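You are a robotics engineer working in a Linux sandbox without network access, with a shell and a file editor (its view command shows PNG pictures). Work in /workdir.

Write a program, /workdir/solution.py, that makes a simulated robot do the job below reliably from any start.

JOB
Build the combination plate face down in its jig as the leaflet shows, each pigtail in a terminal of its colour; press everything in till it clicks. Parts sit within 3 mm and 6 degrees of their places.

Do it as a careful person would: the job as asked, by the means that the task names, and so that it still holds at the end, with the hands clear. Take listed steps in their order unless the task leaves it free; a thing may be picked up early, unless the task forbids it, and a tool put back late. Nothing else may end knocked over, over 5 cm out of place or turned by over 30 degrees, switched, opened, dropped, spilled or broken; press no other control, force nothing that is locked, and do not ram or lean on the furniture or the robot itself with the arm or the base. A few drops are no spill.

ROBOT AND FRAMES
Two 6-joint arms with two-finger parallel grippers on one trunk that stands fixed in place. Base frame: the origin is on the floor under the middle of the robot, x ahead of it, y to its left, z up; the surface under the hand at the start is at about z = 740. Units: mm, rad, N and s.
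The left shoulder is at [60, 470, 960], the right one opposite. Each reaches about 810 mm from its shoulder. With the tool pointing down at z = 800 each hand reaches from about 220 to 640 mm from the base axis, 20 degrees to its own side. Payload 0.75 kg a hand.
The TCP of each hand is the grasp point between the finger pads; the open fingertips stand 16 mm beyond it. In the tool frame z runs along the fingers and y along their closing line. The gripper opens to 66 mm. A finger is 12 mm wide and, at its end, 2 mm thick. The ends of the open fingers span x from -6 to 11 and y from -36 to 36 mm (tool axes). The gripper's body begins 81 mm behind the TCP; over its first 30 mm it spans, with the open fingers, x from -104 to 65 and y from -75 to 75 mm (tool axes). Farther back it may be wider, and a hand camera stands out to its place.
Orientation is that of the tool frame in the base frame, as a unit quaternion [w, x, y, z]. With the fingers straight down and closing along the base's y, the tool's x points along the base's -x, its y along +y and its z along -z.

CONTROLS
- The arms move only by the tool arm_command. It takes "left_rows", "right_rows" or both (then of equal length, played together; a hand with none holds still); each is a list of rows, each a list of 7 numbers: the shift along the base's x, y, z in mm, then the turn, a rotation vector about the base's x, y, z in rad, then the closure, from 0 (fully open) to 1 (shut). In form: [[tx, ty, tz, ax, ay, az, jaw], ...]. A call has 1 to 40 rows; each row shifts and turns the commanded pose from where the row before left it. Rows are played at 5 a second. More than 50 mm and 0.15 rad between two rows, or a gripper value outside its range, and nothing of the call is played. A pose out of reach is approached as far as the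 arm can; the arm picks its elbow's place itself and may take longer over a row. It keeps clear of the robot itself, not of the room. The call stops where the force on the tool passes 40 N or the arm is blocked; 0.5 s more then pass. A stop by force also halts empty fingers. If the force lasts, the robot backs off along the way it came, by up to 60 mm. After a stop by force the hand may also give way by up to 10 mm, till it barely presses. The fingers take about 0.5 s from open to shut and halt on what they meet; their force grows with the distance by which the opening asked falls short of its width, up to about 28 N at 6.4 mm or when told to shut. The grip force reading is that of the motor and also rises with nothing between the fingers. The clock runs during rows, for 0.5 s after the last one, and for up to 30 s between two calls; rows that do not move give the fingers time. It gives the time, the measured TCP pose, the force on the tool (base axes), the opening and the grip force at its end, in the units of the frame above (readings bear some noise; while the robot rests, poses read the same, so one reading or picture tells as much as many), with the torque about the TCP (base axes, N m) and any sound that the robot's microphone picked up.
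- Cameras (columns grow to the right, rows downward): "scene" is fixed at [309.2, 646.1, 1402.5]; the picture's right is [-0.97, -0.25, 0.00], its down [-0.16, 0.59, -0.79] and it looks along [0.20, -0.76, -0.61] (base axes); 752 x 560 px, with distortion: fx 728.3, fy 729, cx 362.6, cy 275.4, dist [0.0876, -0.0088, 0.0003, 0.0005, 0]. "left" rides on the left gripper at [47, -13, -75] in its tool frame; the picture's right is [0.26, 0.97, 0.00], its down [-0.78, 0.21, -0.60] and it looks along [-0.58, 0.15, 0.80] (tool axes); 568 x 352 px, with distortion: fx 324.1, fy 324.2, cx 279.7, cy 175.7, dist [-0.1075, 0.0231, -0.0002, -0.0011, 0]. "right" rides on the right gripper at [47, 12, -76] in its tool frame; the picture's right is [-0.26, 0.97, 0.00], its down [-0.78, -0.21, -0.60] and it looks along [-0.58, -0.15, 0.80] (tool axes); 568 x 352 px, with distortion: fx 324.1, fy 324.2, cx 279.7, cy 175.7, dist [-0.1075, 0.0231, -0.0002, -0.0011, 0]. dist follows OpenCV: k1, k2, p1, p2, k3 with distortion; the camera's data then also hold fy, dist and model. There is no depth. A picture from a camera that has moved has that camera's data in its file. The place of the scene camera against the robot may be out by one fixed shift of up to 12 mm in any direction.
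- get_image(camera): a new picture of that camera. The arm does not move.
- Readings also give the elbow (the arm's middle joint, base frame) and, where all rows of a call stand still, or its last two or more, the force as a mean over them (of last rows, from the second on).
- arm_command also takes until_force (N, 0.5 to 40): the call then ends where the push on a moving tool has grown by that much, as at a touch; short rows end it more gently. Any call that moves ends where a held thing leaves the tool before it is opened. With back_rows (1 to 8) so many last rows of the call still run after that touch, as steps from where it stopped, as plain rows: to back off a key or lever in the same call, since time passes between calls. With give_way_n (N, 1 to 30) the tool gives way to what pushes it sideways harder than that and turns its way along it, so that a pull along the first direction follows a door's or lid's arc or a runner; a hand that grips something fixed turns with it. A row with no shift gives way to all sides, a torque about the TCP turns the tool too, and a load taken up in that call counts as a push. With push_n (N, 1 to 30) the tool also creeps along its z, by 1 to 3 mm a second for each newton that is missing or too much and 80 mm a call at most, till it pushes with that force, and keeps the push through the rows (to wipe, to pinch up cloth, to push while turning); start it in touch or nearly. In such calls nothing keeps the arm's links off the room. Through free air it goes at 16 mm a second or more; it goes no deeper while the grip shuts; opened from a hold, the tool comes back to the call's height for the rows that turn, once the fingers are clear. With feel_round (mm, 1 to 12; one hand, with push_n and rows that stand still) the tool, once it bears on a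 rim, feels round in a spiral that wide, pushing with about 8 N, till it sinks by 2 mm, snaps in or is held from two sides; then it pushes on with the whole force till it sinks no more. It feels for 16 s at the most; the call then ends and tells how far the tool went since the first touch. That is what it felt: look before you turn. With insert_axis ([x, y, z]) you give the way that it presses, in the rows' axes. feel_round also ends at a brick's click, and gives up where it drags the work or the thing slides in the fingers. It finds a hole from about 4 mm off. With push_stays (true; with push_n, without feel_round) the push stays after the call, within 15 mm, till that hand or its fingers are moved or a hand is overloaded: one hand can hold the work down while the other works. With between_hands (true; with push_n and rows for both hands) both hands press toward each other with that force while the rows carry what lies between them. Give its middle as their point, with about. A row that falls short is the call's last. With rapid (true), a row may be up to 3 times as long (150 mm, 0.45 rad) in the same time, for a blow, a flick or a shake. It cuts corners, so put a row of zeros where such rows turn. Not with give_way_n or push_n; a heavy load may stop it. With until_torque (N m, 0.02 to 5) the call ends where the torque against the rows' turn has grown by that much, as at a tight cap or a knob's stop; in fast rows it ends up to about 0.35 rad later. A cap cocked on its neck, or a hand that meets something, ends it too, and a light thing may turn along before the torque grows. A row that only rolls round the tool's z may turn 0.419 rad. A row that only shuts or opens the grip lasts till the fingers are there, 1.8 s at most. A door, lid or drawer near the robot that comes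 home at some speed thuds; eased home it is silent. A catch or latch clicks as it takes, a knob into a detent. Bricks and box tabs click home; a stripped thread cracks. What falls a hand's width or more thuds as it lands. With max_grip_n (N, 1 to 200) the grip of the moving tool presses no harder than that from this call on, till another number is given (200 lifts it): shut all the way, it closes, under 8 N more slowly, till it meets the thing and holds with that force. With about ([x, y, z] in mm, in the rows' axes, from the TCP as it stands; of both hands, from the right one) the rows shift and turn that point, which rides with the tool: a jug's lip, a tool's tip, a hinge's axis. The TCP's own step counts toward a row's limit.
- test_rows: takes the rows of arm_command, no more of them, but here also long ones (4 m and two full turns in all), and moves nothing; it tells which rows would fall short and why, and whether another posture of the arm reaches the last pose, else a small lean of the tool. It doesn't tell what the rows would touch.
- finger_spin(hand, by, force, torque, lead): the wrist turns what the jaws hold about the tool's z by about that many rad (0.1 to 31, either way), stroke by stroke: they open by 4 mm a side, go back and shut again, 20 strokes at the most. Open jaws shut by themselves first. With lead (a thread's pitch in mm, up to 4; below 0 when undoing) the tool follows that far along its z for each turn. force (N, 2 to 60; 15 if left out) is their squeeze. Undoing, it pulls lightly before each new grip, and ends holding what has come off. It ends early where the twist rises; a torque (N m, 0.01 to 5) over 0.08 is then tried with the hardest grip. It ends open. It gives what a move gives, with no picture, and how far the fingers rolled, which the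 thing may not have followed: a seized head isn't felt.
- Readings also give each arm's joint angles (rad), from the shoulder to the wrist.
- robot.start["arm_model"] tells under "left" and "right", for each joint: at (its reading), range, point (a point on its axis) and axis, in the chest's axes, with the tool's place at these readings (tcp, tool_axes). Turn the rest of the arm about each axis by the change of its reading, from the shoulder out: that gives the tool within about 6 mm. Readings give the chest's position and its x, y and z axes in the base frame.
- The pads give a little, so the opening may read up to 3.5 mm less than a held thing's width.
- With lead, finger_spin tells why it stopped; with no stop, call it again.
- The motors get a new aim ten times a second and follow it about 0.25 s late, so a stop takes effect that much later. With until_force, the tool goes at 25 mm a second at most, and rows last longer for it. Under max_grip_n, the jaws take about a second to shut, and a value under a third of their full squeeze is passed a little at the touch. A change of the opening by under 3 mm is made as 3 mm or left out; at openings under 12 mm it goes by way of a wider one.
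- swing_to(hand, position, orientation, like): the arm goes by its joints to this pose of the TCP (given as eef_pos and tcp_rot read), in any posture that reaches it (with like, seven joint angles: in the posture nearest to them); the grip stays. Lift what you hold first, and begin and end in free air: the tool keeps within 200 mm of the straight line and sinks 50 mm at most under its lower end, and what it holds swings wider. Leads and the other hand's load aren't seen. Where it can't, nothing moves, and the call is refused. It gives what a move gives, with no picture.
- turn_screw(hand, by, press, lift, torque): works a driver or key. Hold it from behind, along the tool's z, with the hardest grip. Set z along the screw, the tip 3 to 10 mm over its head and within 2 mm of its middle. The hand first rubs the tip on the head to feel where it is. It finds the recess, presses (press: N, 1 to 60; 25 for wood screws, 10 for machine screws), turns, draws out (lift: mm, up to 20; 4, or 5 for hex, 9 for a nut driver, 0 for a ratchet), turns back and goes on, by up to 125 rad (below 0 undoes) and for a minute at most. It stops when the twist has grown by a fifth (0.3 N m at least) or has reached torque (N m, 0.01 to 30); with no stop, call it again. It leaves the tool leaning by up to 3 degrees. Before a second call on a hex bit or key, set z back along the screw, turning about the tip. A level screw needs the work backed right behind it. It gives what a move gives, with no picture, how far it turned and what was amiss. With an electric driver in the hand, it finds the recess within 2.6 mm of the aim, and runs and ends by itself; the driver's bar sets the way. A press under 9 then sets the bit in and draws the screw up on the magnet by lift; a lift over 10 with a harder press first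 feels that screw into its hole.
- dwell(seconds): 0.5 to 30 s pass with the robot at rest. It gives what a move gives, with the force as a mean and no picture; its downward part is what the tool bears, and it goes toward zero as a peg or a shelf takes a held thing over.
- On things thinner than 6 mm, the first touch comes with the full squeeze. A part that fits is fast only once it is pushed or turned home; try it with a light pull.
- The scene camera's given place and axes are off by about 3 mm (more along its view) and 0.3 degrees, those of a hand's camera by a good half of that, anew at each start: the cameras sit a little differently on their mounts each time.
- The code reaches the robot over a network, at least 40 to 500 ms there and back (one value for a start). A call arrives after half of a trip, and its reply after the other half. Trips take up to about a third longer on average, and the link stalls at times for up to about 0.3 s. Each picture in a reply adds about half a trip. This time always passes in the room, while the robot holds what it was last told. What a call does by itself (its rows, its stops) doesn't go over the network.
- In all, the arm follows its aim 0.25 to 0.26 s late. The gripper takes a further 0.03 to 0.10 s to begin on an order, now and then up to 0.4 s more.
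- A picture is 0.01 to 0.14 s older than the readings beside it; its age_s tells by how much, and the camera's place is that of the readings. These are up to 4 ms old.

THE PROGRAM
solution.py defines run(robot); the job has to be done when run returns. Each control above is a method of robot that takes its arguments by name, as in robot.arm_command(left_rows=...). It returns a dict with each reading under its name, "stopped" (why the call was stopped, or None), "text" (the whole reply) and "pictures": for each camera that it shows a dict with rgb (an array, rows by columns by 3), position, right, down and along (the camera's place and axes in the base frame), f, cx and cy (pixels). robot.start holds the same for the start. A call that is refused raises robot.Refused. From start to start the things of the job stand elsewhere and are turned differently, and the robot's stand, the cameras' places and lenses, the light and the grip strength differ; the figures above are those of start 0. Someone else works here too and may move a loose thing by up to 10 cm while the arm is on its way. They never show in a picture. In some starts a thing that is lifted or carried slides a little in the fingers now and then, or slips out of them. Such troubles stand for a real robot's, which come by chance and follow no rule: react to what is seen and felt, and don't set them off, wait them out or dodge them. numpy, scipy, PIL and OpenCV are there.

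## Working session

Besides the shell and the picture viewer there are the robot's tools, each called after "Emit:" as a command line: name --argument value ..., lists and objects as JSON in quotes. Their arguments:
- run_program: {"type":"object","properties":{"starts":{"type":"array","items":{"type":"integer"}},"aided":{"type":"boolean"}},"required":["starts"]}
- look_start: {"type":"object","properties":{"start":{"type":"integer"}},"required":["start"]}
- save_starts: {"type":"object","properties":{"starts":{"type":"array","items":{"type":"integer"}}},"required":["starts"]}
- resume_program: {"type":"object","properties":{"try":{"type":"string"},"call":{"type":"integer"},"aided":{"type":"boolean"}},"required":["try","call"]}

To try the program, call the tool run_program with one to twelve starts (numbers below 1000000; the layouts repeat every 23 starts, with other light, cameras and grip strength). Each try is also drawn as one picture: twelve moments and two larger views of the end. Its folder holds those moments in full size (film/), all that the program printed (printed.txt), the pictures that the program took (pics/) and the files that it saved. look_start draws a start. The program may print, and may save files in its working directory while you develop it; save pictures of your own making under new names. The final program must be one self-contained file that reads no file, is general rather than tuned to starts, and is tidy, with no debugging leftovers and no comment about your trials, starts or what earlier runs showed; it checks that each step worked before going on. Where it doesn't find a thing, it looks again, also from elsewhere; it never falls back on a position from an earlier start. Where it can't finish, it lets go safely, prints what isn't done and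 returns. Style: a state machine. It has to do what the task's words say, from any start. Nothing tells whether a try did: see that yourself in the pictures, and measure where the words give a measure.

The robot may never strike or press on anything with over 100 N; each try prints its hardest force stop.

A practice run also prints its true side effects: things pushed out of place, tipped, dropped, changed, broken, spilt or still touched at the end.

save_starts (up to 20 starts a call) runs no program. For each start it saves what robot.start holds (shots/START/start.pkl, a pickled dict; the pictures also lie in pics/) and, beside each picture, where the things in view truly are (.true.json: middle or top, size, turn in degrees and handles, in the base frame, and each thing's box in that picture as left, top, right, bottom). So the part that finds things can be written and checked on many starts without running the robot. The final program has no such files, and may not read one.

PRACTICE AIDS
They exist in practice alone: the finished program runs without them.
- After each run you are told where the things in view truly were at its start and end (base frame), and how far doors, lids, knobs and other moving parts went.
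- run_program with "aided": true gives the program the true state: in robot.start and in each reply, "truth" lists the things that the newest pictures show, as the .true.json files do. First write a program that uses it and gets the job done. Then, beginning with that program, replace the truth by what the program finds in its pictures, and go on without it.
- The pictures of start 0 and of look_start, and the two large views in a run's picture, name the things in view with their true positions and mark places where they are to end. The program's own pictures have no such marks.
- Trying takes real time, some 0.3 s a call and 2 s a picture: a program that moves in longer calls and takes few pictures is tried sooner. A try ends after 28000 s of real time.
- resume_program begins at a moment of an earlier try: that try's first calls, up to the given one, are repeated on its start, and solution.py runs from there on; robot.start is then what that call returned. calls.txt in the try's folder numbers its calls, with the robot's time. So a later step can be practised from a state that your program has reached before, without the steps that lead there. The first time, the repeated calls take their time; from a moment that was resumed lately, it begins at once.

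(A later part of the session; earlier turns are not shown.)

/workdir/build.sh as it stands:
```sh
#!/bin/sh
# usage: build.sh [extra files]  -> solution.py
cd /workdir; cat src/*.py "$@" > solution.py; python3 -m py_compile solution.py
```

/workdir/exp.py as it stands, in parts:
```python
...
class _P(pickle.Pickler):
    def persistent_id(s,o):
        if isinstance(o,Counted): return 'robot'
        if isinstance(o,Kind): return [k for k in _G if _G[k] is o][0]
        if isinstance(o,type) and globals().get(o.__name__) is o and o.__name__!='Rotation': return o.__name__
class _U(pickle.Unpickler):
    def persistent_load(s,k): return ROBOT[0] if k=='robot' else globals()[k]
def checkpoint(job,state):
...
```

Emit:
run_program --starts '[100,101,102,103,104,105,106,107,108,109]' --aided false

```text
start 100: the program ran to its end; ended at 2507 s after 1308 calls; force stops 0; side effects: none; picture: runs/051_start100/film.png
truly, at the start (base frame, mm): white face plate middle [351.0, 40.0, 744.0], turned -30.0 degrees; black module frame middle [533.0, 134.0, 759.0], turned -165.0 degrees; cream switch module middle [408.0, -112.0, 751.0], turned -45.0 degrees; grey bell push module middle [459.0, -273.0, 751.0], turned -66.0 degrees; blue pigtail middle [598.0, -218.0, 788.0], turned -90.0 degrees; green pigtail middle [599.0, -250.0, 788.0], turned -90.0 degrees; red pigtail middle [561.0, -217.0, 788.0], turned -90.0 degrees; black pigtail middle [598.0, -282.0, 788.0], turned -90.0 degrees; brown pigtail middle [561.0, -249.0, 788.0], turned -90.0 degrees; yellow pigtail middle [597.0, -314.0, 788.0], turned -90.0 degrees; white pigtail middle [562.0, -282.0, 788.0], turned -90.0 degrees; third blue terminal lever middle [493.0, -414.0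, 776.0], turned to 60.0 degrees (shut 0.0, open 60.0); third orange terminal lever middle [510.0, -406.0, 776.0], turned to 60.0 degrees (shut 0.0, open 60.0); second blue terminal lever middle [501.0, -432.0, 776.0], turned to 60.0 degrees (shut 0.0, open 60.0); second orange terminal lever middle [519.0, -424.0, 776.0], turned to 60.0 degrees (shut 0.0, open 60.0); first blue terminal lever middle [510.0, -450.0, 776.0], turned to 60.0 degrees (shut 0.0, open 60.0)
truly, at the end (base frame, mm): white face plate middle [541.0, -79.0, 762.0], turned -90.0 degrees; black module frame middle [541.0, -79.0, 768.0], turned -90.0 degrees; white socket module middle [541.0, -55.0, 775.0], turned -90.0 degrees; cream switch module middle [541.0, -79.0, 775.0], turned -90.0 degrees; grey bell push module middle [541.0, -103.0, 775.0], turned -90.0 degrees; blue pigtail middle [554.0, -55.0, 819.0], turned -46.0 degrees; green pigtail middle [541.0, -55.0, 819.0], turned -42.0 degrees; red pigtail middle [528.0, -55.0, 819.0], turned -87.0 degrees; black pigtail middle [551.0, -79.0, 819.0], turned -29.0 degrees; brown pigtail middle [531.0, -79.0, 819.0], turned -119.0 degrees; yellow pigtail middle [551.0, -104.0, 819.0], turned -21.0 degrees; white pigtail middle [531.0, -104.0, 819.0], turned -30.0 degrees; third blue terminal lever middle [493.0, -414.0, 776.0], turned to 60.0 degrees (shut 0.0, open 60.0); second blue terminal lever middle [501.0, -432.0, 776.0], turned to 60.0 degrees (shut 0.0, open 60.0); first blue terminal lever middle [510.0, -450.0, 776.0], turned to 60.0 degrees (shut 0.0, open 60.0); third orange terminal lever middle [510.0, -406.0, 776.0], turned to 60.0 degrees (shut 0.0, open 60.0)
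truly, parts that move: third blue terminal lever turns from 0 (shut) to 60 (open) degrees: 60 at the start, 60 to 60 on the way, 60 at the end; third orange terminal lever turns from 0 (shut) to 60 (open) degrees: 60 at the start, 60 to 60 on the way, 60 at the end; second blue terminal lever turns from 0 (shut) to 60 (open) degrees: 60 at the start, 60 to 60 on the way, 60 at the end; second orange terminal lever turns from 0 (shut) to 60 (open) degrees: 60 at the start, 60 to 60 on the way, 60 at the end; first blue terminal lever turns from 0 (shut) to 60 (open) degrees: 60 at the start, 60 to 60 on the way, 60 at the end; first orange terminal lever turns from 0 (shut) to 60 (open) degrees: 60 at the start, 60 to 60 on the way, 60 at the end
Step: look round
Step: lay plate
Step: lay frame
Step: try frame
Step: turn frame
Step: lay frame
Step: try frame
Step: click frame
Step: fit module
Step: fit module
Step: fit module
Step: fit module
Step: read pigtails
Step: fit pigtail
Step: fit pigtail
Step: fit pigtail
Step: fit pigtail
Step: fit pigtail
Step: fit pigtail
Step: fit pigtail
Step: fit pigtail
Step: check
The plate is built.

start 101: the program ran to its end; ended at 2303 s after 1260 calls; force stops 0; side effects: none; picture: runs/051_start101/film.png
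truly, at the start (base frame, mm): white face plate middle [378.0, 196.0, 753.0], turned 158.0 degrees; black module frame middle [597.0, 317.0, 759.0], turned -46.0 degrees; white socket module middle [348.0, -57.0, 751.0], turned -10.0 degrees; cream switch module middle [324.0, 72.0, 751.0], turned -81.0 degrees; grey bell push module middle [397.0, 95.0, 751.0], turned -48.0 degrees; blue pigtail middle [548.0, -68.0, 788.0], turned -90.0 degrees; green pigtail middle [549.0, -100.0, 788.0], turned -90.0 degrees; red pigtail middle [511.0, -67.0, 788.0], turned -90.0 degrees; black pigtail middle [548.0, -132.0, 788.0], turned -90.0 degrees; brown pigtail middle [511.0, -99.0, 788.0], turned -90.0 degrees; yellow pigtail middle [547.0, -164.0, 788.0], turned -90.0 degrees; white pigtail middle [512.0, -132.0, 788.0], turned -90.0 degrees; third blue terminal lever middle [443.0, -264.0, 776.0], turned to 60.0 degrees (shut 0.0, open 60.0); third orange terminal lever middle [460.0, -256.0, 776.0], turned to 60.0 degrees (shut 0.0, open 60.0); second blue terminal lever middle [451.0, -282.0, 776.0], turned to 60.0 degrees (shut 0.0, open 60.0); second orange terminal lever middle [469.0, -274.0, 776.0], turned to 60.0 degrees (shut 0.0, open 60.0)
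truly, at the end (base frame, mm): white face plate middle [489.0, 70.0, 762.0], turned 90.0 degrees; black module frame middle [489.0, 70.0, 768.0], turned -90.0 degrees; white socket module middle [489.0, 94.0, 775.0], turned -90.0 degrees; cream switch module middle [489.0, 70.0, 775.0], turned -90.0 degrees; grey bell push module middle [489.0, 46.0, 775.0], turned -90.0 degrees; blue pigtail middle [502.0, 94.0, 819.0], turned -130.0 degrees; green pigtail middle [489.0, 94.0, 819.0], turned -47.0 degrees; red pigtail middle [476.0, 94.0, 819.0], turned -51.0 degrees; black pigtail middle [499.0, 70.0, 819.0], turned 6.0 degrees; brown pigtail middle [479.0, 70.0, 819.0], turned -47.0 degrees; yellow pigtail middle [499.0, 46.0, 819.0], turned -105.0 degrees; white pigtail middle [479.0, 46.0, 819.0], turned -44.0 degrees; third blue terminal lever middle [443.0, -264.0, 776.0], turned to 60.0 degrees (shut 0.0, open 60.0); third orange terminal lever middle [460.0, -256.0, 776.0], turned to 60.0 degrees (shut 0.0, open 60.0); lever-terminal switch middle [460.0, -278.0, 754.0], turned -65.0 degrees; blue bridge lead middle [408.0, -640.0, 765.0], turned -90.0 degrees
truly, parts that move: third blue terminal lever turns from 0 (shut) to 60 (open) degrees: 60 at the start, 60 to 60 on the way, 60 at the end; third orange terminal lever turns from 0 (shut) to 60 (open) degrees: 60 at the start, 60 to 60 on the way, 60 at the end; second blue terminal lever turns from 0 (shut) to 60 (open) degrees: 60 at the start, 60 to 60 on the way, 60 at the end; second orange terminal lever turns from 0 (shut) to 60 (open) degrees: 60 at the start, 60 to 60 on the way, 60 at the end; first blue terminal lever turns from 0 (shut) to 60 (open) degrees: 60 at the start, 60 to 60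 on the way, 60 at the end; first orange terminal lever turns from 0 (shut) to 60 (open) degrees: 60 at the start, 60 to 60 on the way, 60 at the end
Step: look round
Step: lay plate
Step: lay frame
Step: try frame
Step: click frame
Step: fit module
Step: fit module
Step: fit module
Step: fit module
Step: read pigtails
Step: fit pigtail
Step: fit pigtail
Step: fit pigtail
Step: fit pigtail
Trouble: the black pigtail lies so in the hand that it cannot be placed
Step: fit pigtail
Step: fit pigtail
Step: fit pigtail
Step: fit pigtail
Step: fit pigtail
Step: check
The plate is built.

start 102: the program ran to its end; ended at 2097 s after 1124 calls; force stops 0; side effects: none; picture: runs/051_start102/film.png
truly, at the start (base frame, mm): white face plate middle [406.0, 103.0, 753.0], turned -18.0 degrees; black module frame middle [582.0, 25.0, 760.0], turned -54.0 degrees; white socket module middle [626.0, -256.0, 751.0], turned 131.0 degrees; cream switch module middle [343.0, -157.0, 751.0], turned -147.0 degrees; grey bell push module middle [343.0, -39.0, 751.0], turned 137.0 degrees; blue pigtail middle [548.0, -268.0, 788.0], turned -90.0 degrees; green pigtail middle [549.0, -300.0, 788.0], turned -90.0 degrees; red pigtail middle [511.0, -267.0, 788.0], turned -90.0 degrees; black pigtail middle [548.0, -332.0, 788.0], turned -90.0 degrees; brown pigtail middle [511.0, -299.0, 788.0], turned -90.0 degrees; yellow pigtail middle [547.0, -364.0, 788.0], turned -90.0 degrees; white pigtail middle [512.0, -332.0, 788.0], turned -90.0 degrees; third orange terminal lever middle [460.0, -456.0, 776.0], turned to 60.0 degrees (shut 0.0, open 60.0); third blue terminal lever middle [443.0, -464.0, 776.0], turned to 60.0 degrees (shut 0.0, open 60.0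); second orange terminal lever middle [469.0, -474.0, 776.0], turned to 60.0 degrees (shut 0.0, open 60.0); second blue terminal lever middle [451.0, -482.0, 776.0], turned to 60.0 degrees (shut 0.0, open 60.0)
truly, at the end (base frame, mm): white face plate middle [489.0, -131.0, 762.0], turned 90.0 degrees; black module frame middle [489.0, -131.0, 768.0], turned -90.0 degrees; white socket module middle [489.0, -107.0, 775.0], turned -90.0 degrees; cream switch module middle [489.0, -131.0, 775.0], turned -90.0 degrees; grey bell push module middle [489.0, -155.0, 775.0], turned -90.0 degrees; blue pigtail middle [502.0, -107.0, 819.0], turned -20.0 degrees; green pigtail middle [489.0, -107.0, 819.0], turned -70.0 degrees; red pigtail middle [476.0, -107.0, 819.0], turned 51.0 degrees; black pigtail middle [499.0, -131.0, 819.0], turned 137.0 degrees; brown pigtail middle [479.0, -131.0, 819.0], turned 101.0 degrees; yellow pigtail middle [499.0, -155.0, 819.0], turned 169.0 degrees; white pigtail middle [479.0, -155.0, 819.0], turned -30.0 degrees; third blue terminal lever middle [443.0, -464.0, 776.0], turned to 60.0 degrees (shut 0.0, open 60.0); second blue terminal lever middle [451.0, -482.0, 776.0], turned to 60.0 degrees (shut 0.0, open 60.0); third orange terminal lever middle [460.0, -456.0, 776.0], turned to 60.0 degrees (shut 0.0, open 60.0); second orange terminal lever middle [469.0, -474.0, 776.0], turned to 60.0 degrees (shut 0.0, open 60.0)
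truly, parts that move: third orange terminal lever turns from 0 (shut) to 60 (open) degrees: 60 at the start, 60 to 60 on the way, 60 at the end; third blue terminal lever turns from 0 (shut) to 60 (open) degrees: 60 at the start, 60 to 60 on the way, 60 at the end; second orange terminal lever turns from 0 (shut) to 60 (open) degrees: 60 at the start, 60 to 60 on the way, 60 at the end; second blue terminal lever turns from 0 (shut) to 60 (open) degrees: 60 at the start, 60 to 60 on the way, 60 at the end; first orange terminal lever turns from 0 (shut) to 60 (open) degrees: 60 at the start, 60 to 60 on the way, 60 at the end; first blue terminal lever turns from 0 (shut) to 60 (open) degrees: 60 at the start, 60 to 60 on the way, 60 at the end
Step: look round
Step: lay plate
Step: lay frame
Step: try frame
Step: click frame
Step: fit module
Trouble: the fingers missed the socket
Step: fit module
Trouble: the socket did not click
Step: fit module
Step: fit module
Step: fit module
Step: fit module
Step: read pigtails
Step: fit pigtail
Step: fit pigtail
Step: fit pigtail
Step: fit pigtail
Step: fit pigtail
Step: fit pigtail
Step: fit pigtail
Step: fit pigtail
Step: check
The plate is built.

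start 103: the program ran to its end; ended at 2252 s after 1267 calls; force stops 0; side effects: none; picture: runs/051_start103/film.png
truly, at the start (base frame, mm): white face plate middle [501.0, 119.0, 755.0], turned 37.0 degrees; black module frame middle [665.0, -255.0, 748.0], turned 78.0 degrees; white socket module middle [422.0, -183.0, 751.0], turned -139.0 degrees; cream switch module middle [429.0, -55.0, 751.0], turned -7.0 degrees; grey bell push module middle [348.0, -13.0, 751.0], turned -178.0 degrees; blue pigtail middle [598.0, -268.0, 788.0], turned -90.0 degrees; green pigtail middle [599.0, -300.0, 788.0], turned -90.0 degrees; red pigtail middle [561.0, -267.0, 788.0], turned -90.0 degrees; black pigtail middle [598.0, -332.0, 788.0], turned -90.0 degrees; brown pigtail middle [561.0, -299.0, 788.0], turned -90.0 degrees; yellow pigtail middle [597.0, -364.0, 788.0], turned -90.0 degrees; white pigtail middle [562.0, -332.0, 788.0], turned -90.0 degrees; third orange terminal lever middle [510.0, -456.0, 776.0], turned to 60.0 degrees (shut 0.0, open 60.0); third blue terminal lever middle [493.0, -464.0, 776.0], turned to 60.0 degrees (shut 0.0, open 60.0); second orange terminal lever middle [519.0, -474.0, 776.0], turned to 60.0 degrees (shut 0.0, open 60.0); second blue terminal lever middle [501.0, -482.0, 776.0], turned to 60.0 degrees (shut 0.0, open 60.0)
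truly, at the end (base frame, mm): white face plate middle [541.0, -131.0, 762.0], turned 90.0 degrees; black module frame middle [541.0, -131.0, 768.0], turned -90.0 degrees; white socket module middle [540.0, -107.0, 775.0], turned -90.0 degrees; cream switch module middle [541.0, -131.0, 775.0], turned -90.0 degrees; grey bell push module middle [541.0, -155.0, 775.0], turned -90.0 degrees; blue pigtail middle [553.0, -107.0, 819.0], turned 18.0 degrees; green pigtail middle [540.0, -107.0, 819.0], turned -54.0 degrees; red pigtail middle [527.0, -107.0, 819.0], turned -80.0 degrees; black pigtail middle [551.0, -131.0, 819.0], turned 118.0 degrees; brown pigtail middle [531.0, -131.0, 819.0], turned -132.0 degrees; yellow pigtail middle [550.0, -155.0, 819.0], turned 153.0 degrees; white pigtail middle [530.0, -155.0, 819.0], turned -30.0 degrees; third blue terminal lever middle [493.0, -464.0, 776.0], turned to 60.0 degrees (shut 0.0, open 60.0); second blue terminal lever middle [501.0, -482.0, 776.0], turned to 60.0 degrees (shut 0.0, open 60.0); third orange terminal lever middle [510.0, -456.0, 776.0], turned to 60.0 degrees (shut 0.0, open 60.0); first blue terminal lever middle [510.0, -500.0, 776.0], turned to 60.0 degrees (shut 0.0, open 60.0)
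truly, parts that move: third orange terminal lever turns from 0 (shut) to 60 (open) degrees: 60 at the start, 60 to 60 on the way, 60 at the end; third blue terminal lever turns from 0 (shut) to 60 (open) degrees: 60 at the start, 60 to 60 on the way, 60 at the end; second orange terminal lever turns from 0 (shut) to 60 (open) degrees: 60 at the start, 60 to 60 on the way, 60 at the end; second blue terminal lever turns from 0 (shut) to 60 (open) degrees: 60 at the start, 60 to 60 on the way, 60 at the end; first blue terminal lever turns from 0 (shut) to 60 (open) degrees: 60 at the start, 60 to 60 on the way, 60 at the end; first orange terminal lever turns from 0 (shut) to 60 (open) degrees: 60 at the start, 60 to 60 on the way, 60 at the end
Step: look round
Step: lay plate
Step: lay frame
Step: try frame
Step: turn frame
Step: lay frame
Step: try frame
Step: click frame
Step: fit module
Step: fit module
Step: fit module
Step: fit module
Step: read pigtails
Step: fit pigtail
Step: fit pigtail
Step: fit pigtail
Step: fit pigtail
Step: fit pigtail
Step: fit pigtail
Step: fit pigtail
Step: fit pigtail
Step: check
The plate is built.

start 104: the program ran to its end; ended at 2875 s after 1310 calls; force stops 0; side effects: none; picture: runs/051_start104/film.png
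truly, at the start (base frame, mm): white face plate middle [440.0, 130.0, 753.0], turned 148.0 degrees; black module frame middle [588.0, 222.0, 758.0], turned 92.0 degrees; white socket module middle [621.0, -343.0, 751.0], turned -126.0 degrees; cream switch module middle [684.0, -186.0, 751.0], turned -76.0 degrees; grey bell push module middle [311.0, -253.0, 751.0], turned -59.0 degrees; blue pigtail middle [598.0, -168.0, 788.0], turned -90.0 degrees; green pigtail middle [599.0, -200.0, 788.0], turned -90.0 degrees; red pigtail middle [561.0, -167.0, 788.0], turned -90.0 degrees; black pigtail middle [598.0, -232.0, 788.0], turned -90.0 degrees; brown pigtail middle [561.0, -198.0, 788.0], turned -90.0 degrees; yellow pigtail middle [597.0, -264.0, 788.0], turned -90.0 degrees; white pigtail middle [562.0, -232.0, 788.0], turned -90.0 degrees; third blue terminal lever middle [493.0, -364.0, 776.0], turned to 60.0 degrees (shut 0.0, open 60.0); third orange terminal lever middle [510.0, -356.0, 776.0], turned to 60.0 degrees (shut 0.0, open 60.0); second blue terminal lever middle [502.0, -382.0, 776.0], turned to 60.0 degrees (shut 0.0, open 60.0); second orange terminal lever middle [519.0, -374.0, 776.0], turned to 60.0 degrees (shut 0.0, open 60.0)
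truly, at the end (base frame, mm): white face plate middle [539.0, -30.0, 762.0], turned -90.0 degrees; black module frame middle [539.0, -30.0, 768.0], turned -90.0 degrees; white socket module middle [540.0, -6.0, 775.0], turned -90.0 degrees; cream switch module middle [539.0, -30.0, 775.0], turned -90.0 degrees; grey bell push module middle [539.0, -54.0, 775.0], turned -90.0 degrees; blue pigtail middle [552.0, -6.0, 819.0], turned -38.0 degrees; green pigtail middle [539.0, -6.0, 819.0], turned -68.0 degrees; red pigtail middle [526.0, -7.0, 819.0], turned -79.0 degrees; black pigtail middle [549.0, -30.0, 819.0], turned -41.0 degrees; brown pigtail middle [529.0, -30.0, 819.0], turned -120.0 degrees; yellow pigtail middle [549.0, -54.0, 819.0], turned -70.0 degrees; white pigtail middle [529.0, -54.0, 819.0], turned -50.0 degrees; third blue terminal lever middle [493.0, -364.0, 776.0], turned to 60.0 degrees (shut 0.0, open 60.0); second blue terminal lever middle [502.0, -382.0, 776.0], turned to 60.0 degrees (shut 0.0, open 60.0); first blue terminal lever middle [510.0, -399.0, 776.0], turned to 60.0 degrees (shut 0.0, open 60.0); third orange terminal lever middle [510.0, -356.0, 776.0], turned to 60.0 degrees (shut 0.0, open 60.0)
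truly, parts that move: third blue terminal lever turns from 0 (shut) to 60 (open) degrees: 60 at the start, 60 to 60 on the way, 60 at the end; third orange terminal lever turns from 0 (shut) to 60 (open) degrees: 60 at the start, 60 to 60 on the way, 60 at the end; second blue terminal lever turns from 0 (shut) to 60 (open) degrees: 60 at the start, 60 to 60 on the way, 60 at the end; second orange terminal lever turns from 0 (shut) to 60 (open) degrees: 60 at the start, 60 to 60 on the way, 60 at the end; first blue terminal lever turns from 0 (shut) to 60 (open) degrees: 60 at the start, 60 to 60 on the way, 60 at the end; first orange terminal lever turns from 0 (shut) to 60 (open) degrees: 60 at the start, 60 to 60 on the way, 60 at the end
Step: look round
Step: lay plate
Step: lay frame
Step: try frame
Step: turn frame
Step: lay frame
Step: try frame
Step: click frame
Step: fit module
Step: fit module
Step: fit module
Step: fit module
Step: read pigtails
Step: fit pigtail
Step: fit pigtail
Step: fit pigtail
Step: fit pigtail
Step: fit pigtail
Step: fit pigtail
Step: fit pigtail
Step: fit pigtail
Step: check
The plate is built.

start 105: the program ran to its end; ended at 2644 s after 1402 calls; force stops 0; side effects: none; picture: runs/051_start105/film.png
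truly, at the start (base frame, mm): white face plate middle [429.0, 314.0, 756.0], turned 114.0 degrees; black module frame middle [589.0, 301.0, 761.0], turned -156.0 degrees; white socket module middle [415.0, -68.0, 751.0], turned 99.0 degrees; cream switch module middle [301.0, 59.0, 751.0], turned 72.0 degrees; grey bell push module middle [622.0, 13.0, 751.0], turned -126.0 degrees; blue pigtail middle [548.0, -68.0, 788.0], turned -90.0 degrees; green pigtail middle [549.0, -100.0, 788.0], turned -90.0 degrees; red pigtail middle [511.0, -67.0, 788.0], turned -90.0 degrees; black pigtail middle [548.0, -132.0, 788.0], turned -90.0 degrees; brown pigtail middle [511.0, -99.0, 788.0], turned -90.0 degrees; yellow pigtail middle [547.0, -164.0, 788.0], turned -90.0 degrees; white pigtail middle [512.0, -132.0, 788.0], turned -90.0 degrees; third blue terminal lever middle [443.0, -264.0, 776.0], turned to 60.0 degrees (shut 0.0, open 60.0); third orange terminal lever middle [460.0, -256.0, 776.0], turned to 60.0 degrees (shut 0.0, open 60.0); second blue terminal lever middle [451.0, -282.0, 776.0], turned to 60.0 degrees (shut 0.0, open 60.0); second orange terminal lever middle [469.0, -274.0, 776.0], turned to 60.0 degrees (shut 0.0, open 60.0)
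truly, at the end (base frame, mm): white face plate middle [489.0, 69.0, 762.0], turned 90.0 degrees; black module frame middle [489.0, 69.0, 768.0], turned -90.0 degrees; white socket module middle [489.0, 93.0, 775.0], turned -90.0 degrees; cream switch module middle [489.0, 69.0, 775.0], turned -90.0 degrees; grey bell push module middle [489.0, 45.0, 775.0], turned -90.0 degrees; blue pigtail middle [502.0, 93.0, 819.0], turned 6.0 degrees; green pigtail middle [489.0, 93.0, 819.0], turned -26.0 degrees; red pigtail middle [476.0, 93.0, 819.0], turned -51.0 degrees; black pigtail middle [499.0, 69.0, 819.0], turned -41.0 degrees; brown pigtail middle [479.0, 69.0, 819.0], turned -44.0 degrees; yellow pigtail middle [499.0, 45.0, 819.0], turned -93.0 degrees; white pigtail middle [479.0, 45.0, 819.0], turned -47.0 degrees; first blue terminal lever middle [460.0, -300.0, 776.0], turned to 60.0 degrees (shut 0.0, open 60.0); second blue terminal lever middle [451.0, -282.0, 776.0], turned to 60.0 degrees (shut 0.0, open 60.0); third blue terminal lever middle [443.0, -264.0, 776.0], turned to 60.0 degrees (shut 0.0, open 60.0); first orange terminal lever middle [477.0, -292.0, 776.0], turned to 60.0 degrees (shut 0.0, open 60.0)
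truly, parts that move: third blue terminal lever turns from 0 (shut) to 60 (open) degrees: 60 at the start, 60 to 60 on the way, 60 at the end; third orange terminal lever turns from 0 (shut) to 60 (open) degrees: 60 at the start, 60 to 60 on the way, 60 at the end; second blue terminal lever turns from 0 (shut) to 60 (open) degrees: 60 at the start, 60 to 60 on the way, 60 at the end; second orange terminal lever turns from 0 (shut) to 60 (open) degrees: 60 at the start, 60 to 60 on the way, 60 at the end; first blue terminal lever turns from 0 (shut) to 60 (open) degrees: 60 at the start, 60 to 60 on the way, 60 at the end; first orange terminal lever turns from 0 (shut) to 60 (open) degrees: 60 at the start, 60 to 60 on the way, 60 at the end
Step: look round
Step: lay plate
Step: lay frame
Step: try frame
Trouble: the fingers missed the socket
Step: try frame
Step: turn frame
Trouble: the fingers missed the socket
Step: turn frame
Step: lay frame
Step: try frame
Step: click frame
Step: fit module
Step: fit module
Step: fit module
Trouble: the module slipped out of the fingers
Step: fit module
Step: fit module
Step: read pigtails
Step: fit pigtail
Step: fit pigtail
Step: fit pigtail
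Step: fit pigtail
Step: fit pigtail
Step: fit pigtail
Step: fit pigtail
Step: fit pigtail
Step: check
The plate is built.

start 106: the program ran to its end; ended at 2358 s after 1169 calls; force stops 0; side effects: none; picture: runs/051_start106/film.png
truly, at the start (base frame, mm): white face plate middle [431.0, 134.0, 756.0], turned -32.0 degrees; black module frame middle [581.0, 76.0, 760.0], turned 79.0 degrees; white socket module middle [593.0, -63.0, 751.0], turned 149.0 degrees; cream switch module middle [378.0, -52.0, 751.0], turned -172.0 degrees; grey bell push module middle [314.0, -315.0, 751.0], turned 79.0 degrees; blue pigtail middle [548.0, -218.0, 788.0], turned -90.0 degrees; green pigtail middle [549.0, -250.0, 788.0], turned -90.0 degrees; red pigtail middle [511.0, -217.0, 788.0], turned -90.0 degrees; black pigtail middle [548.0, -282.0, 788.0], turned -90.0 degrees; brown pigtail middle [511.0, -248.0, 788.0], turned -90.0 degrees; yellow pigtail middle [547.0, -314.0, 788.0], turned -90.0 degrees; white pigtail middle [512.0, -282.0, 788.0], turned -90.0 degrees; third blue terminal lever middle [443.0, -414.0, 776.0], turned to 60.0 degrees (shut 0.0, open 60.0); third orange terminal lever middle [460.0, -406.0, 776.0], turned to 60.0 degrees (shut 0.0, open 60.0); second blue terminal lever middle [452.0, -432.0, 776.0], turned to 60.0 degrees (shut 0.0, open 60.0); second orange terminal lever middle [469.0, -424.0, 776.0], turned to 60.0 degrees (shut 0.0, open 60.0)
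truly, at the end (base frame, mm): white face plate middle [490.0, -80.0, 762.0], turned -90.0 degrees; black module frame middle [490.0, -80.0, 768.0], turned -90.0 degrees; white socket module middle [490.0, -56.0, 775.0], turned -90.0 degrees; cream switch module middle [490.0, -80.0, 775.0], turned -90.0 degrees; grey bell push module middle [490.0, -104.0, 775.0], turned -90.0 degrees; blue pigtail middle [503.0, -56.0, 819.0], turned -142.0 degrees; green pigtail middle [490.0, -56.0, 819.0], turned -68.0 degrees; red pigtail middle [477.0, -56.0, 819.0], turned -140.0 degrees; black pigtail middle [500.0, -80.0, 819.0], turned 135.0 degrees; brown pigtail middle [480.0, -80.0, 819.0], turned -132.0 degrees; yellow pigtail middle [499.0, -105.0, 819.0], turned 169.0 degrees; white pigtail middle [479.0, -105.0, 819.0], turned -93.0 degrees; third blue terminal lever middle [443.0, -414.0, 776.0], turned to 60.0 degrees (shut 0.0, open 60.0); second blue terminal lever middle [452.0, -432.0, 776.0], turned to 60.0 degrees (shut 0.0, open 60.0); first blue terminal lever middle [460.0, -449.0, 776.0], turned to 60.0 degrees (shut 0.0, open 60.0); third orange terminal lever middle [460.0, -406.0, 776.0], turned to 60.0 degrees (shut 0.0, open 60.0)
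truly, parts that move: third blue terminal lever turns from 0 (shut) to 60 (open) degrees: 60 at the start, 60 to 60 on the way, 60 at the end; third orange terminal lever turns from 0 (shut) to 60 (open) degrees: 60 at the start, 60 to 60 on the way, 60 at the end; second blue terminal lever turns from 0 (shut) to 60 (open) degrees: 60 at the start, 60 to 60 on the way, 60 at the end; second orange terminal lever turns from 0 (shut) to 60 (open) degrees: 60 at the start, 60 to 60 on the way, 60 at the end; first blue terminal lever turns from 0 (shut) to 60 (open) degrees: 60 at the start, 60 to 60 on the way, 60 at the end; first orange terminal lever turns from 0 (shut) to 60 (open) degrees: 60 at the start, 60 to 60 on the way, 60 at the end
Step: look round
Step: lay plate
Step: lay frame
Trouble: the frame is no longer there
Step: lay frame
Step: try frame
Step: click frame
Step: fit module
Step: fit module
Step: fit module
Step: fit module
Step: read pigtails
Step: fit pigtail
Step: fit pigtail
Step: fit pigtail
Step: fit pigtail
Step: fit pigtail
Step: fit pigtail
Step: fit pigtail
Step: fit pigtail
Step: check
The plate is built.

start 107: the program ran to its end; ended at 2488 s after 1421 calls; force stops 0; side effects: none; picture: runs/051_start107/film.png
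truly, at the start (base frame, mm): white face plate middle [365.0, -46.0, 744.0], turned -147.0 degrees; black module frame middle [576.0, 191.0, 760.0], turned 22.0 degrees; white socket module middle [669.0, -98.0, 751.0], turned 73.0 degrees; cream switch module middle [496.0, -271.0, 751.0], turned 23.0 degrees; grey bell push module middle [352.0, -230.0, 751.0], turned -131.0 degrees; blue pigtail middle [598.0, -168.0, 788.0], turned -90.0 degrees; green pigtail middle [599.0, -200.0, 788.0], turned -90.0 degrees; red pigtail middle [561.0, -167.0, 788.0], turned -90.0 degrees; black pigtail middle [598.0, -232.0, 788.0], turned -90.0 degrees; brown pigtail middle [561.0, -199.0, 788.0], turned -90.0 degrees; yellow pigtail middle [597.0, -264.0, 788.0], turned -90.0 degrees; white pigtail middle [562.0, -232.0, 788.0], turned -90.0 degrees; third blue terminal lever middle [493.0, -364.0, 776.0], turned to 60.0 degrees (shut 0.0, open 60.0); third orange terminal lever middle [510.0, -356.0, 776.0], turned to 60.0 degrees (shut 0.0, open 60.0); second blue terminal lever middle [501.0, -382.0, 776.0], turned to 60.0 degrees (shut 0.0, open 60.0); second orange terminal lever middle [519.0, -374.0, 776.0], turned to 60.0 degrees (shut 0.0, open 60.0)
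truly, at the end (base frame, mm): white face plate middle [539.0, -31.0, 762.0], turned -90.0 degrees; black module frame middle [539.0, -31.0, 768.0], turned -90.0 degrees; white socket module middle [539.0, -7.0, 775.0], turned -90.0 degrees; cream switch module middle [539.0, -31.0, 775.0], turned -90.0 degrees; grey bell push module middle [539.0, -55.0, 775.0], turned -91.0 degrees; blue pigtail middle [552.0, -7.0, 819.0], turned -56.0 degrees; green pigtail middle [539.0, -7.0, 819.0], turned -73.0 degrees; red pigtail middle [526.0, -7.0, 819.0], turned -75.0 degrees; black pigtail middle [549.0, -31.0, 819.0], turned -40.0 degrees; brown pigtail middle [529.0, -31.0, 819.0], turned -80.0 degrees; yellow pigtail middle [549.0, -55.0, 819.0], turned -41.0 degrees; white pigtail middle [529.0, -55.0, 819.0], turned -38.0 degrees; third blue terminal lever middle [493.0, -364.0, 776.0], turned to 60.0 degrees (shut 0.0, open 60.0); second blue terminal lever middle [501.0, -382.0, 776.0], turned to 60.0 degrees (shut 0.0, open 60.0); first blue terminal lever middle [510.0, -400.0, 776.0], turned to 60.0 degrees (shut 0.0, open 60.0); third orange terminal lever middle [510.0, -356.0, 776.0], turned to 60.0 degrees (shut 0.0, open 60.0)
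truly, parts that move: third blue terminal lever turns from 0 (shut) to 60 (open) degrees: 60 at the start, 60 to 60 on the way, 60 at the end; third orange terminal lever turns from 0 (shut) to 60 (open) degrees: 60 at the start, 60 to 60 on the way, 60 at the end; second blue terminal lever turns from 0 (shut) to 60 (open) degrees: 60 at the start, 60 to 60 on the way, 60 at the end; second orange terminal lever turns from 0 (shut) to 60 (open) degrees: 60 at the start, 60 to 60 on the way, 60 at the end; first blue terminal lever turns from 0 (shut) to 60 (open) degrees: 60 at the start, 60 to 60 on the way, 60 at the end; first orange terminal lever turns from 0 (shut) to 60 (open) degrees: 60 at the start, 60 to 60 on the way, 60 at the end
Step: look round
Step: lay plate
Trouble: the fingers missed the plate
Step: lay plate
Step: lay frame
Step: try frame
Step: turn frame
Step: lay frame
Step: try frame
Step: click frame
Step: fit module
Step: fit module
Step: fit module
Step: fit module
Step: read pigtails
Step: fit pigtail
Step: fit pigtail
Step: fit pigtail
Step: fit pigtail
Step: fit pigtail
Step: fit pigtail
Step: fit pigtail
Step: fit pigtail
Step: check
The plate is built.

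start 108: the program ran to its end; ended at 2136 s after 1269 calls; force stops 0; side effects: none; picture: runs/051_start108/film.png
truly, at the start (base frame, mm): white face plate middle [325.0, 77.0, 744.0], turned 43.0 degrees; black module frame middle [515.0, 221.0, 759.0], turned -107.0 degrees; white socket module middle [393.0, -43.0, 751.0], turned -27.0 degrees; cream switch module middle [453.0, -273.0, 751.0], turned -57.0 degrees; grey bell push module middle [455.0, -190.0, 751.0], turned -103.0 degrees; blue pigtail middle [548.0, -168.0, 788.0], turned -90.0 degrees; green pigtail middle [549.0, -200.0, 788.0], turned -90.0 degrees; red pigtail middle [511.0, -167.0, 788.0], turned -90.0 degrees; black pigtail middle [548.0, -232.0, 788.0], turned -90.0 degrees; brown pigtail middle [511.0, -199.0, 788.0], turned -90.0 degrees; yellow pigtail middle [547.0, -264.0, 788.0], turned -90.0 degrees; white pigtail middle [512.0, -232.0, 788.0], turned -90.0 degrees; third blue terminal lever middle [443.0, -364.0, 776.0], turned to 60.0 degrees (shut 0.0, open 60.0); third orange terminal lever middle [460.0, -356.0, 776.0], turned to 60.0 degrees (shut 0.0, open 60.0); second orange terminal lever middle [469.0, -374.0, 776.0], turned to 60.0 degrees (shut 0.0, open 60.0); lever-terminal switch middle [460.0, -378.0, 754.0], turned -65.0 degrees
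truly, at the end (base frame, mm): white face plate middle [490.0, -30.0, 762.0], turned 90.0 degrees; black module frame middle [490.0, -30.0, 768.0], turned -90.0 degrees; white socket module middle [490.0, -6.0, 775.0], turned -90.0 degrees; cream switch module middle [490.0, -30.0, 775.0], turned -90.0 degrees; grey bell push module middle [490.0, -54.0, 775.0], turned -90.0 degrees; blue pigtail middle [503.0, -6.0, 819.0], turned -131.0 degrees; green pigtail middle [490.0, -6.0, 819.0], turned -65.0 degrees; red pigtail middle [477.0, -6.0, 819.0], turned -87.0 degrees; black pigtail middle [500.0, -30.0, 819.0], turned 88.0 degrees; brown pigtail middle [480.0, -30.0, 819.0], turned -121.0 degrees; yellow pigtail middle [500.0, -54.0, 819.0], turned -23.0 degrees; white pigtail middle [480.0, -54.0, 819.0], turned -34.0 degrees; second blue terminal lever middle [451.0, -382.0, 776.0], turned to 60.0 degrees (shut 0.0, open 60.0); third blue terminal lever middle [443.0, -364.0, 776.0], turned to 60.0 degrees (shut 0.0, open 60.0); first blue terminal lever middle [460.0, -400.0, 776.0], turned to 60.0 degrees (shut 0.0, open 60.0); second orange terminal lever middle [469.0, -374.0, 776.0], turned to 60.0 degrees (shut 0.0, open 60.0)
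truly, parts that move: third blue terminal lever turns from 0 (shut) to 60 (open) degrees: 60 at the start, 60 to 60 on the way, 60 at the end; third orange terminal lever turns from 0 (shut) to 60 (open) degrees: 60 at the start, 60 to 60 on the way, 60 at the end; second orange terminal lever turns from 0 (shut) to 60 (open) degrees: 60 at the start, 60 to 60 on the way, 60 at the end; second blue terminal lever turns from 0 (shut) to 60 (open) degrees: 60 at the start, 60 to 60 on the way, 60 at the end; first blue terminal lever turns from 0 (shut) to 60 (open) degrees: 60 at the start, 60 to 60 on the way, 60 at the end; first orange terminal lever turns from 0 (shut) to 60 (open) degrees: 60 at the start, 60 to 60 on the way, 60 at the end
Step: look round
Step: lay plate
Step: lay frame
Step: try frame
Step: turn frame
Step: lay frame
Step: try frame
Step: click frame
Step: fit module
Step: fit module
Step: fit module
Step: fit module
Step: read pigtails
Step: fit pigtail
Step: fit pigtail
Step: fit pigtail
Step: fit pigtail
Step: fit pigtail
Step: fit pigtail
Step: fit pigtail
Step: fit pigtail
Step: check
The plate is built.

start 109: the program ran to its end; ended at 1453 s after 720 calls; force stops 2, the hardest at 40 N; side effects: none; picture: runs/051_start109/film.png
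truly, at the start (base frame, mm): white face plate middle [401.0, 130.0, 754.0], turned -162.0 degrees; black module frame middle [550.0, 228.0, 758.0], turned -103.0 degrees; white socket module middle [365.0, -18.0, 751.0], turned 97.0 degrees; cream switch module middle [584.0, -332.0, 751.0], turned -6.0 degrees; grey bell push module middle [352.0, -316.0, 751.0], turned 107.0 degrees; blue pigtail middle [548.0, -168.0, 788.0], turned -90.0 degrees; green pigtail middle [549.0, -200.0, 788.0], turned -90.0 degrees; red pigtail middle [511.0, -167.0, 788.0], turned -90.0 degrees; black pigtail middle [548.0, -232.0, 788.0], turned -90.0 degrees; brown pigtail middle [511.0, -199.0, 788.0], turned -90.0 degrees; yellow pigtail middle [547.0, -264.0, 788.0], turned -90.0 degrees; white pigtail middle [512.0, -232.0, 788.0], turned -90.0 degrees; third blue terminal lever middle [443.0, -364.0, 776.0], turned to 60.0 degrees (shut 0.0, open 60.0); third orange terminal lever middle [460.0, -356.0, 776.0], turned to 60.0 degrees (shut 0.0, open 60.0); second blue terminal lever middle [451.0, -382.0, 776.0], turned to 60.0 degrees (shut 0.0, open 60.0); second orange terminal lever middle [469.0, -374.0, 776.0], turned to 60.0 degrees (shut 0.0, open 60.0)
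truly, at the end (base frame, mm): white face plate middle [490.0, -25.0, 767.0], turned 91.0 degrees; black module frame middle [490.0, -25.0, 773.0], turned -89.0 degrees; white socket module middle [490.0, -2.0, 783.0], turned -89.0 degrees; cream switch module middle [584.0, -332.0, 751.0], turned -6.0 degrees; grey bell push module middle [305.0, -97.0, 757.0], turned -29.0 degrees; blue pigtail middle [548.0, -168.0, 788.0], turned -90.0 degrees; green pigtail middle [549.0, -200.0, 788.0], turned -90.0 degrees; red pigtail middle [511.0, -167.0, 788.0], turned -90.0 degrees; black pigtail middle [548.0, -232.0, 788.0], turned -90.0 degrees; brown pigtail middle [511.0, -199.0, 788.0], turned -90.0 degrees; yellow pigtail middle [547.0, -264.0, 788.0], turned -90.0 degrees; white pigtail middle [512.0, -232.0, 788.0], turned -90.0 degrees; second blue terminal lever middle [451.0, -382.0, 776.0], turned to 60.0 degrees (shut 0.0, open 60.0); third blue terminal lever middle [443.0, -364.0, 776.0], turned to 60.0 degrees (shut 0.0, open 60.0); first blue terminal lever middle [460.0, -400.0, 776.0], turned to 60.0 degrees (shut 0.0, open 60.0); second orange terminal lever middle [469.0, -374.0, 776.0], turned to 60.0 degrees (shut 0.0, open 60.0)
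truly, parts that move: third blue terminal lever turns from 0 (shut) to 60 (open) degrees: 60 at the start, 60 to 60 on the way, 60 at the end; third orange terminal lever turns from 0 (shut) to 60 (open) degrees: 60 at the start, 60 to 60 on the way, 60 at the end; second blue terminal lever turns from 0 (shut) to 60 (open) degrees: 60 at the start, 60 to 60 on the way, 60 at the end; second orange terminal lever turns from 0 (shut) to 60 (open) degrees: 60 at the start, 60 to 60 on the way, 60 at the end; first orange terminal lever turns from 0 (shut) to 60 (open) degrees: 60 at the start, 60 to 60 on the way, 60 at the end; first blue terminal lever turns from 0 (shut) to 60 (open) degrees: 60 at the start, 60 to 60 on the way, 60 at the end
Step: look round
Step: lay plate
Step: lay frame
Step: try frame
Step: turn frame
Step: lay frame
Step: try frame
Step: click frame
Step: fit module
Trouble: the socket did not click
Step: fit module
Trouble: the plate has left its place in the jig
Step: fit module
Trouble: the plate has left its place in the jig
Step: fit module
Trouble: the plate has left its place in the jig
Step: fit module
Trouble: the plate has left its place in the jig
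Step: fit module
Trouble: the plate has left its place in the jig
Not done: socket, switch, bell push, blue pigtail, green pigtail, red pigtail, black pigtail, brown pigtail, yellow pigtail, white pigtail, the last check
```

View /workdir/runs/051_start109/film.png

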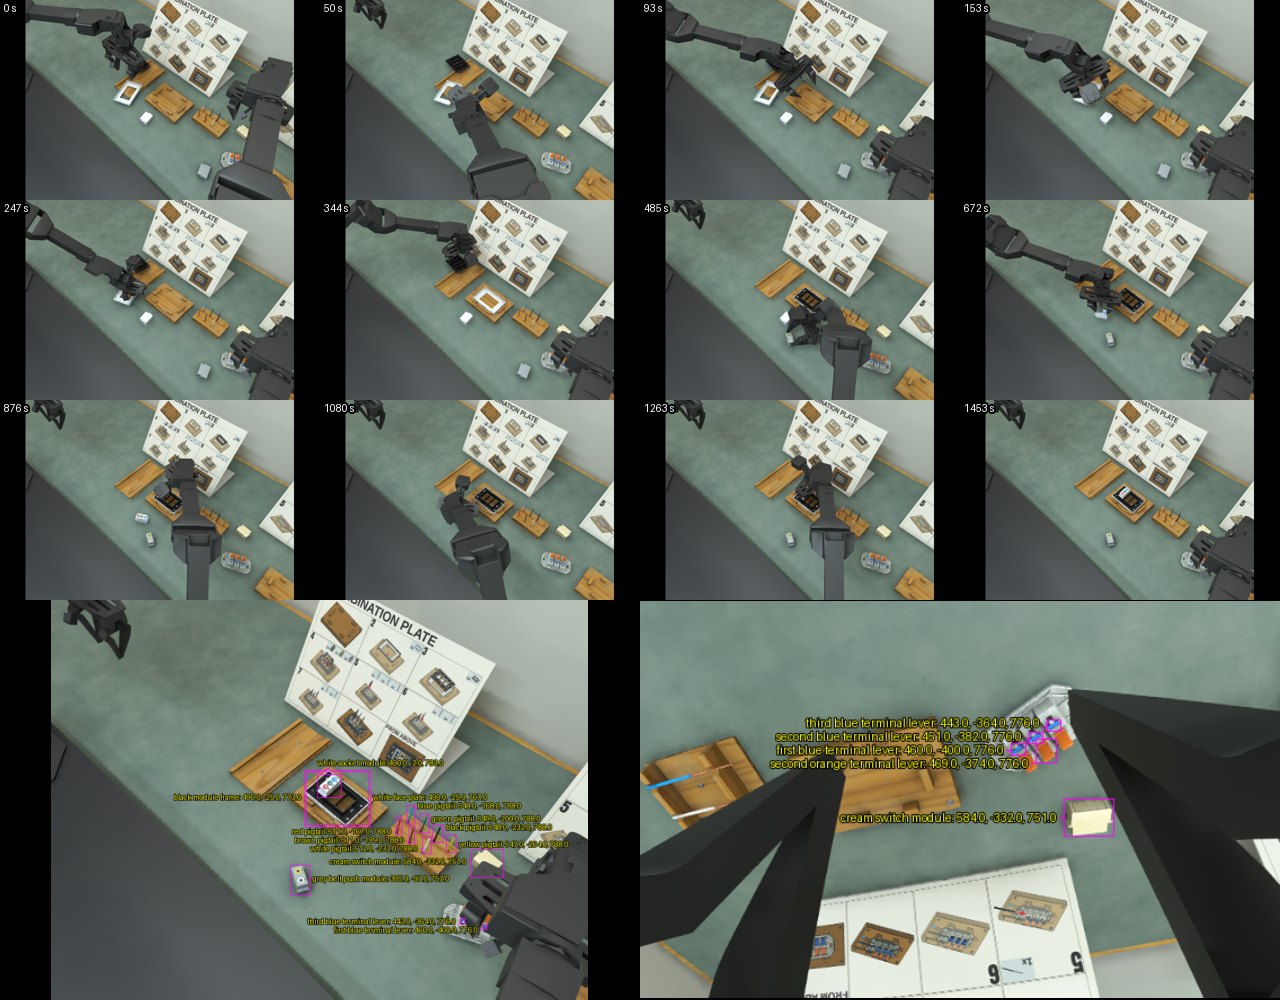

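```bash
cd /workdir; cp -r src src_051; cp solution.py final_051.py; ls runs/051_start109 runs/051_start109/pics | head -12; wc runs/051_start109/calls.txt; grep -n -i -E "stop|snap" runs/051_start109/calls.txt | cut -c1-250; tail -3 runs/051_start109/calls.txt | cut -c1-200
```

```text
runs/051_start109:
calls.txt
film
film.png
pics
printed.txt
solution.py

runs/051_start109/pics:
000_left.json
000_left.png
000_right.json
  720  2880 16731 runs/051_start109/calls.txt
718 1446.2 s arm_command
719 1451.9 s arm_command
720 1453.0 s swing_to
```

```bash
cd /workdir && sed -i "s/        if isinstance(o,Counted): return 'robot'/        if isinstance(o,Counted): return 'robot'\n        if o is ROBOT[0].Refused: return 'Refused'/; s/return ROBOT\[0\] if k=='robot' else globals/return ROBOT[0] if k=='robot' else ROBOT[0].Refused if k=='Refused' else globals/" exp.py && sed -i '1i import warnings;warnings.simplefilter("ignore",DeprecationWarning)' exp.py && ./build.sh exp.py && df -h . | tail -1
```

```text
/dev/vda        252G  9.0G   73G  12% /
```

Emit:
run_program --starts '[109]' --aided true

```text
start 109: the program ran to its end; ended at 2600 s after 1352 calls; force stops 0; side effects: none; picture: runs/052_start109/film.png
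truly, at the start (base frame, mm): white face plate middle [401.0, 130.0, 754.0], turned -162.0 degrees; black module frame middle [550.0, 228.0, 758.0], turned -103.0 degrees; white socket module middle [365.0, -18.0, 751.0], turned 97.0 degrees; cream switch module middle [584.0, -332.0, 751.0], turned -6.0 degrees; grey bell push module middle [352.0, -316.0, 751.0], turned 107.0 degrees; blue pigtail middle [548.0, -168.0, 788.0], turned -90.0 degrees; green pigtail middle [549.0, -200.0, 788.0], turned -90.0 degrees; red pigtail middle [511.0, -167.0, 788.0], turned -90.0 degrees; black pigtail middle [548.0, -232.0, 788.0], turned -90.0 degrees; brown pigtail middle [511.0, -199.0, 788.0], turned -90.0 degrees; yellow pigtail middle [547.0, -264.0, 788.0], turned -90.0 degrees; white pigtail middle [512.0, -232.0, 788.0], turned -90.0 degrees; third blue terminal lever middle [443.0, -364.0, 776.0], turned to 60.0 degrees (shut 0.0, open 60.0); third orange terminal lever middle [460.0, -356.0, 776.0], turned to 60.0 degrees (shut 0.0, open 60.0); second blue terminal lever middle [451.0, -382.0, 776.0], turned to 60.0 degrees (shut 0.0, open 60.0); second orange terminal lever middle [469.0, -374.0, 776.0], turned to 60.0 degrees (shut 0.0, open 60.0)
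truly, at the end (base frame, mm): white face plate middle [490.0, -31.0, 762.0], turned 90.0 degrees; black module frame middle [490.0, -31.0, 768.0], turned -90.0 degrees; white socket module middle [490.0, -7.0, 775.0], turned -90.0 degrees; cream switch module middle [490.0, -31.0, 775.0], turned -90.0 degrees; grey bell push module middle [489.0, -55.0, 775.0], turned -90.0 degrees; blue pigtail middle [503.0, -7.0, 819.0], turned -131.0 degrees; green pigtail middle [490.0, -7.0, 819.0], turned -54.0 degrees; red pigtail middle [477.0, -7.0, 819.0], turned -87.0 degrees; black pigtail middle [500.0, -31.0, 819.0], turned 95.0 degrees; brown pigtail middle [480.0, -31.0, 819.0], turned -112.0 degrees; yellow pigtail middle [499.0, -55.0, 819.0], turned -22.0 degrees; white pigtail middle [479.0, -55.0, 819.0], turned -39.0 degrees; second blue terminal lever middle [451.0, -382.0, 776.0], turned to 60.0 degrees (shut 0.0, open 60.0); third blue terminal lever middle [443.0, -364.0, 776.0], turned to 60.0 degrees (shut 0.0, open 60.0); first blue terminal lever middle [460.0, -400.0, 776.0], turned to 60.0 degrees (shut 0.0, open 60.0); second orange terminal lever middle [469.0, -374.0, 776.0], turned to 60.0 degrees (shut 0.0, open 60.0)
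truly, parts that move: third blue terminal lever turns from 0 (shut) to 60 (open) degrees: 60 at the start, 60 to 60 on the way, 60 at the end; third orange terminal lever turns from 0 (shut) to 60 (open) degrees: 60 at the start, 60 to 60 on the way, 60 at the end; second blue terminal lever turns from 0 (shut) to 60 (open) degrees: 60 at the start, 60 to 60 on the way, 60 at the end; second orange terminal lever turns from 0 (shut) to 60 (open) degrees: 60 at the start, 60 to 60 on the way, 60 at the end; first blue terminal lever turns from 0 (shut) to 60 (open) degrees: 60 at the start, 60 to 60 on the way, 60 at the end; first orange terminal lever turns from 0 (shut) to 60 (open) degrees: 60 at the start, 60 to 60 on the way, 60 at the end
```

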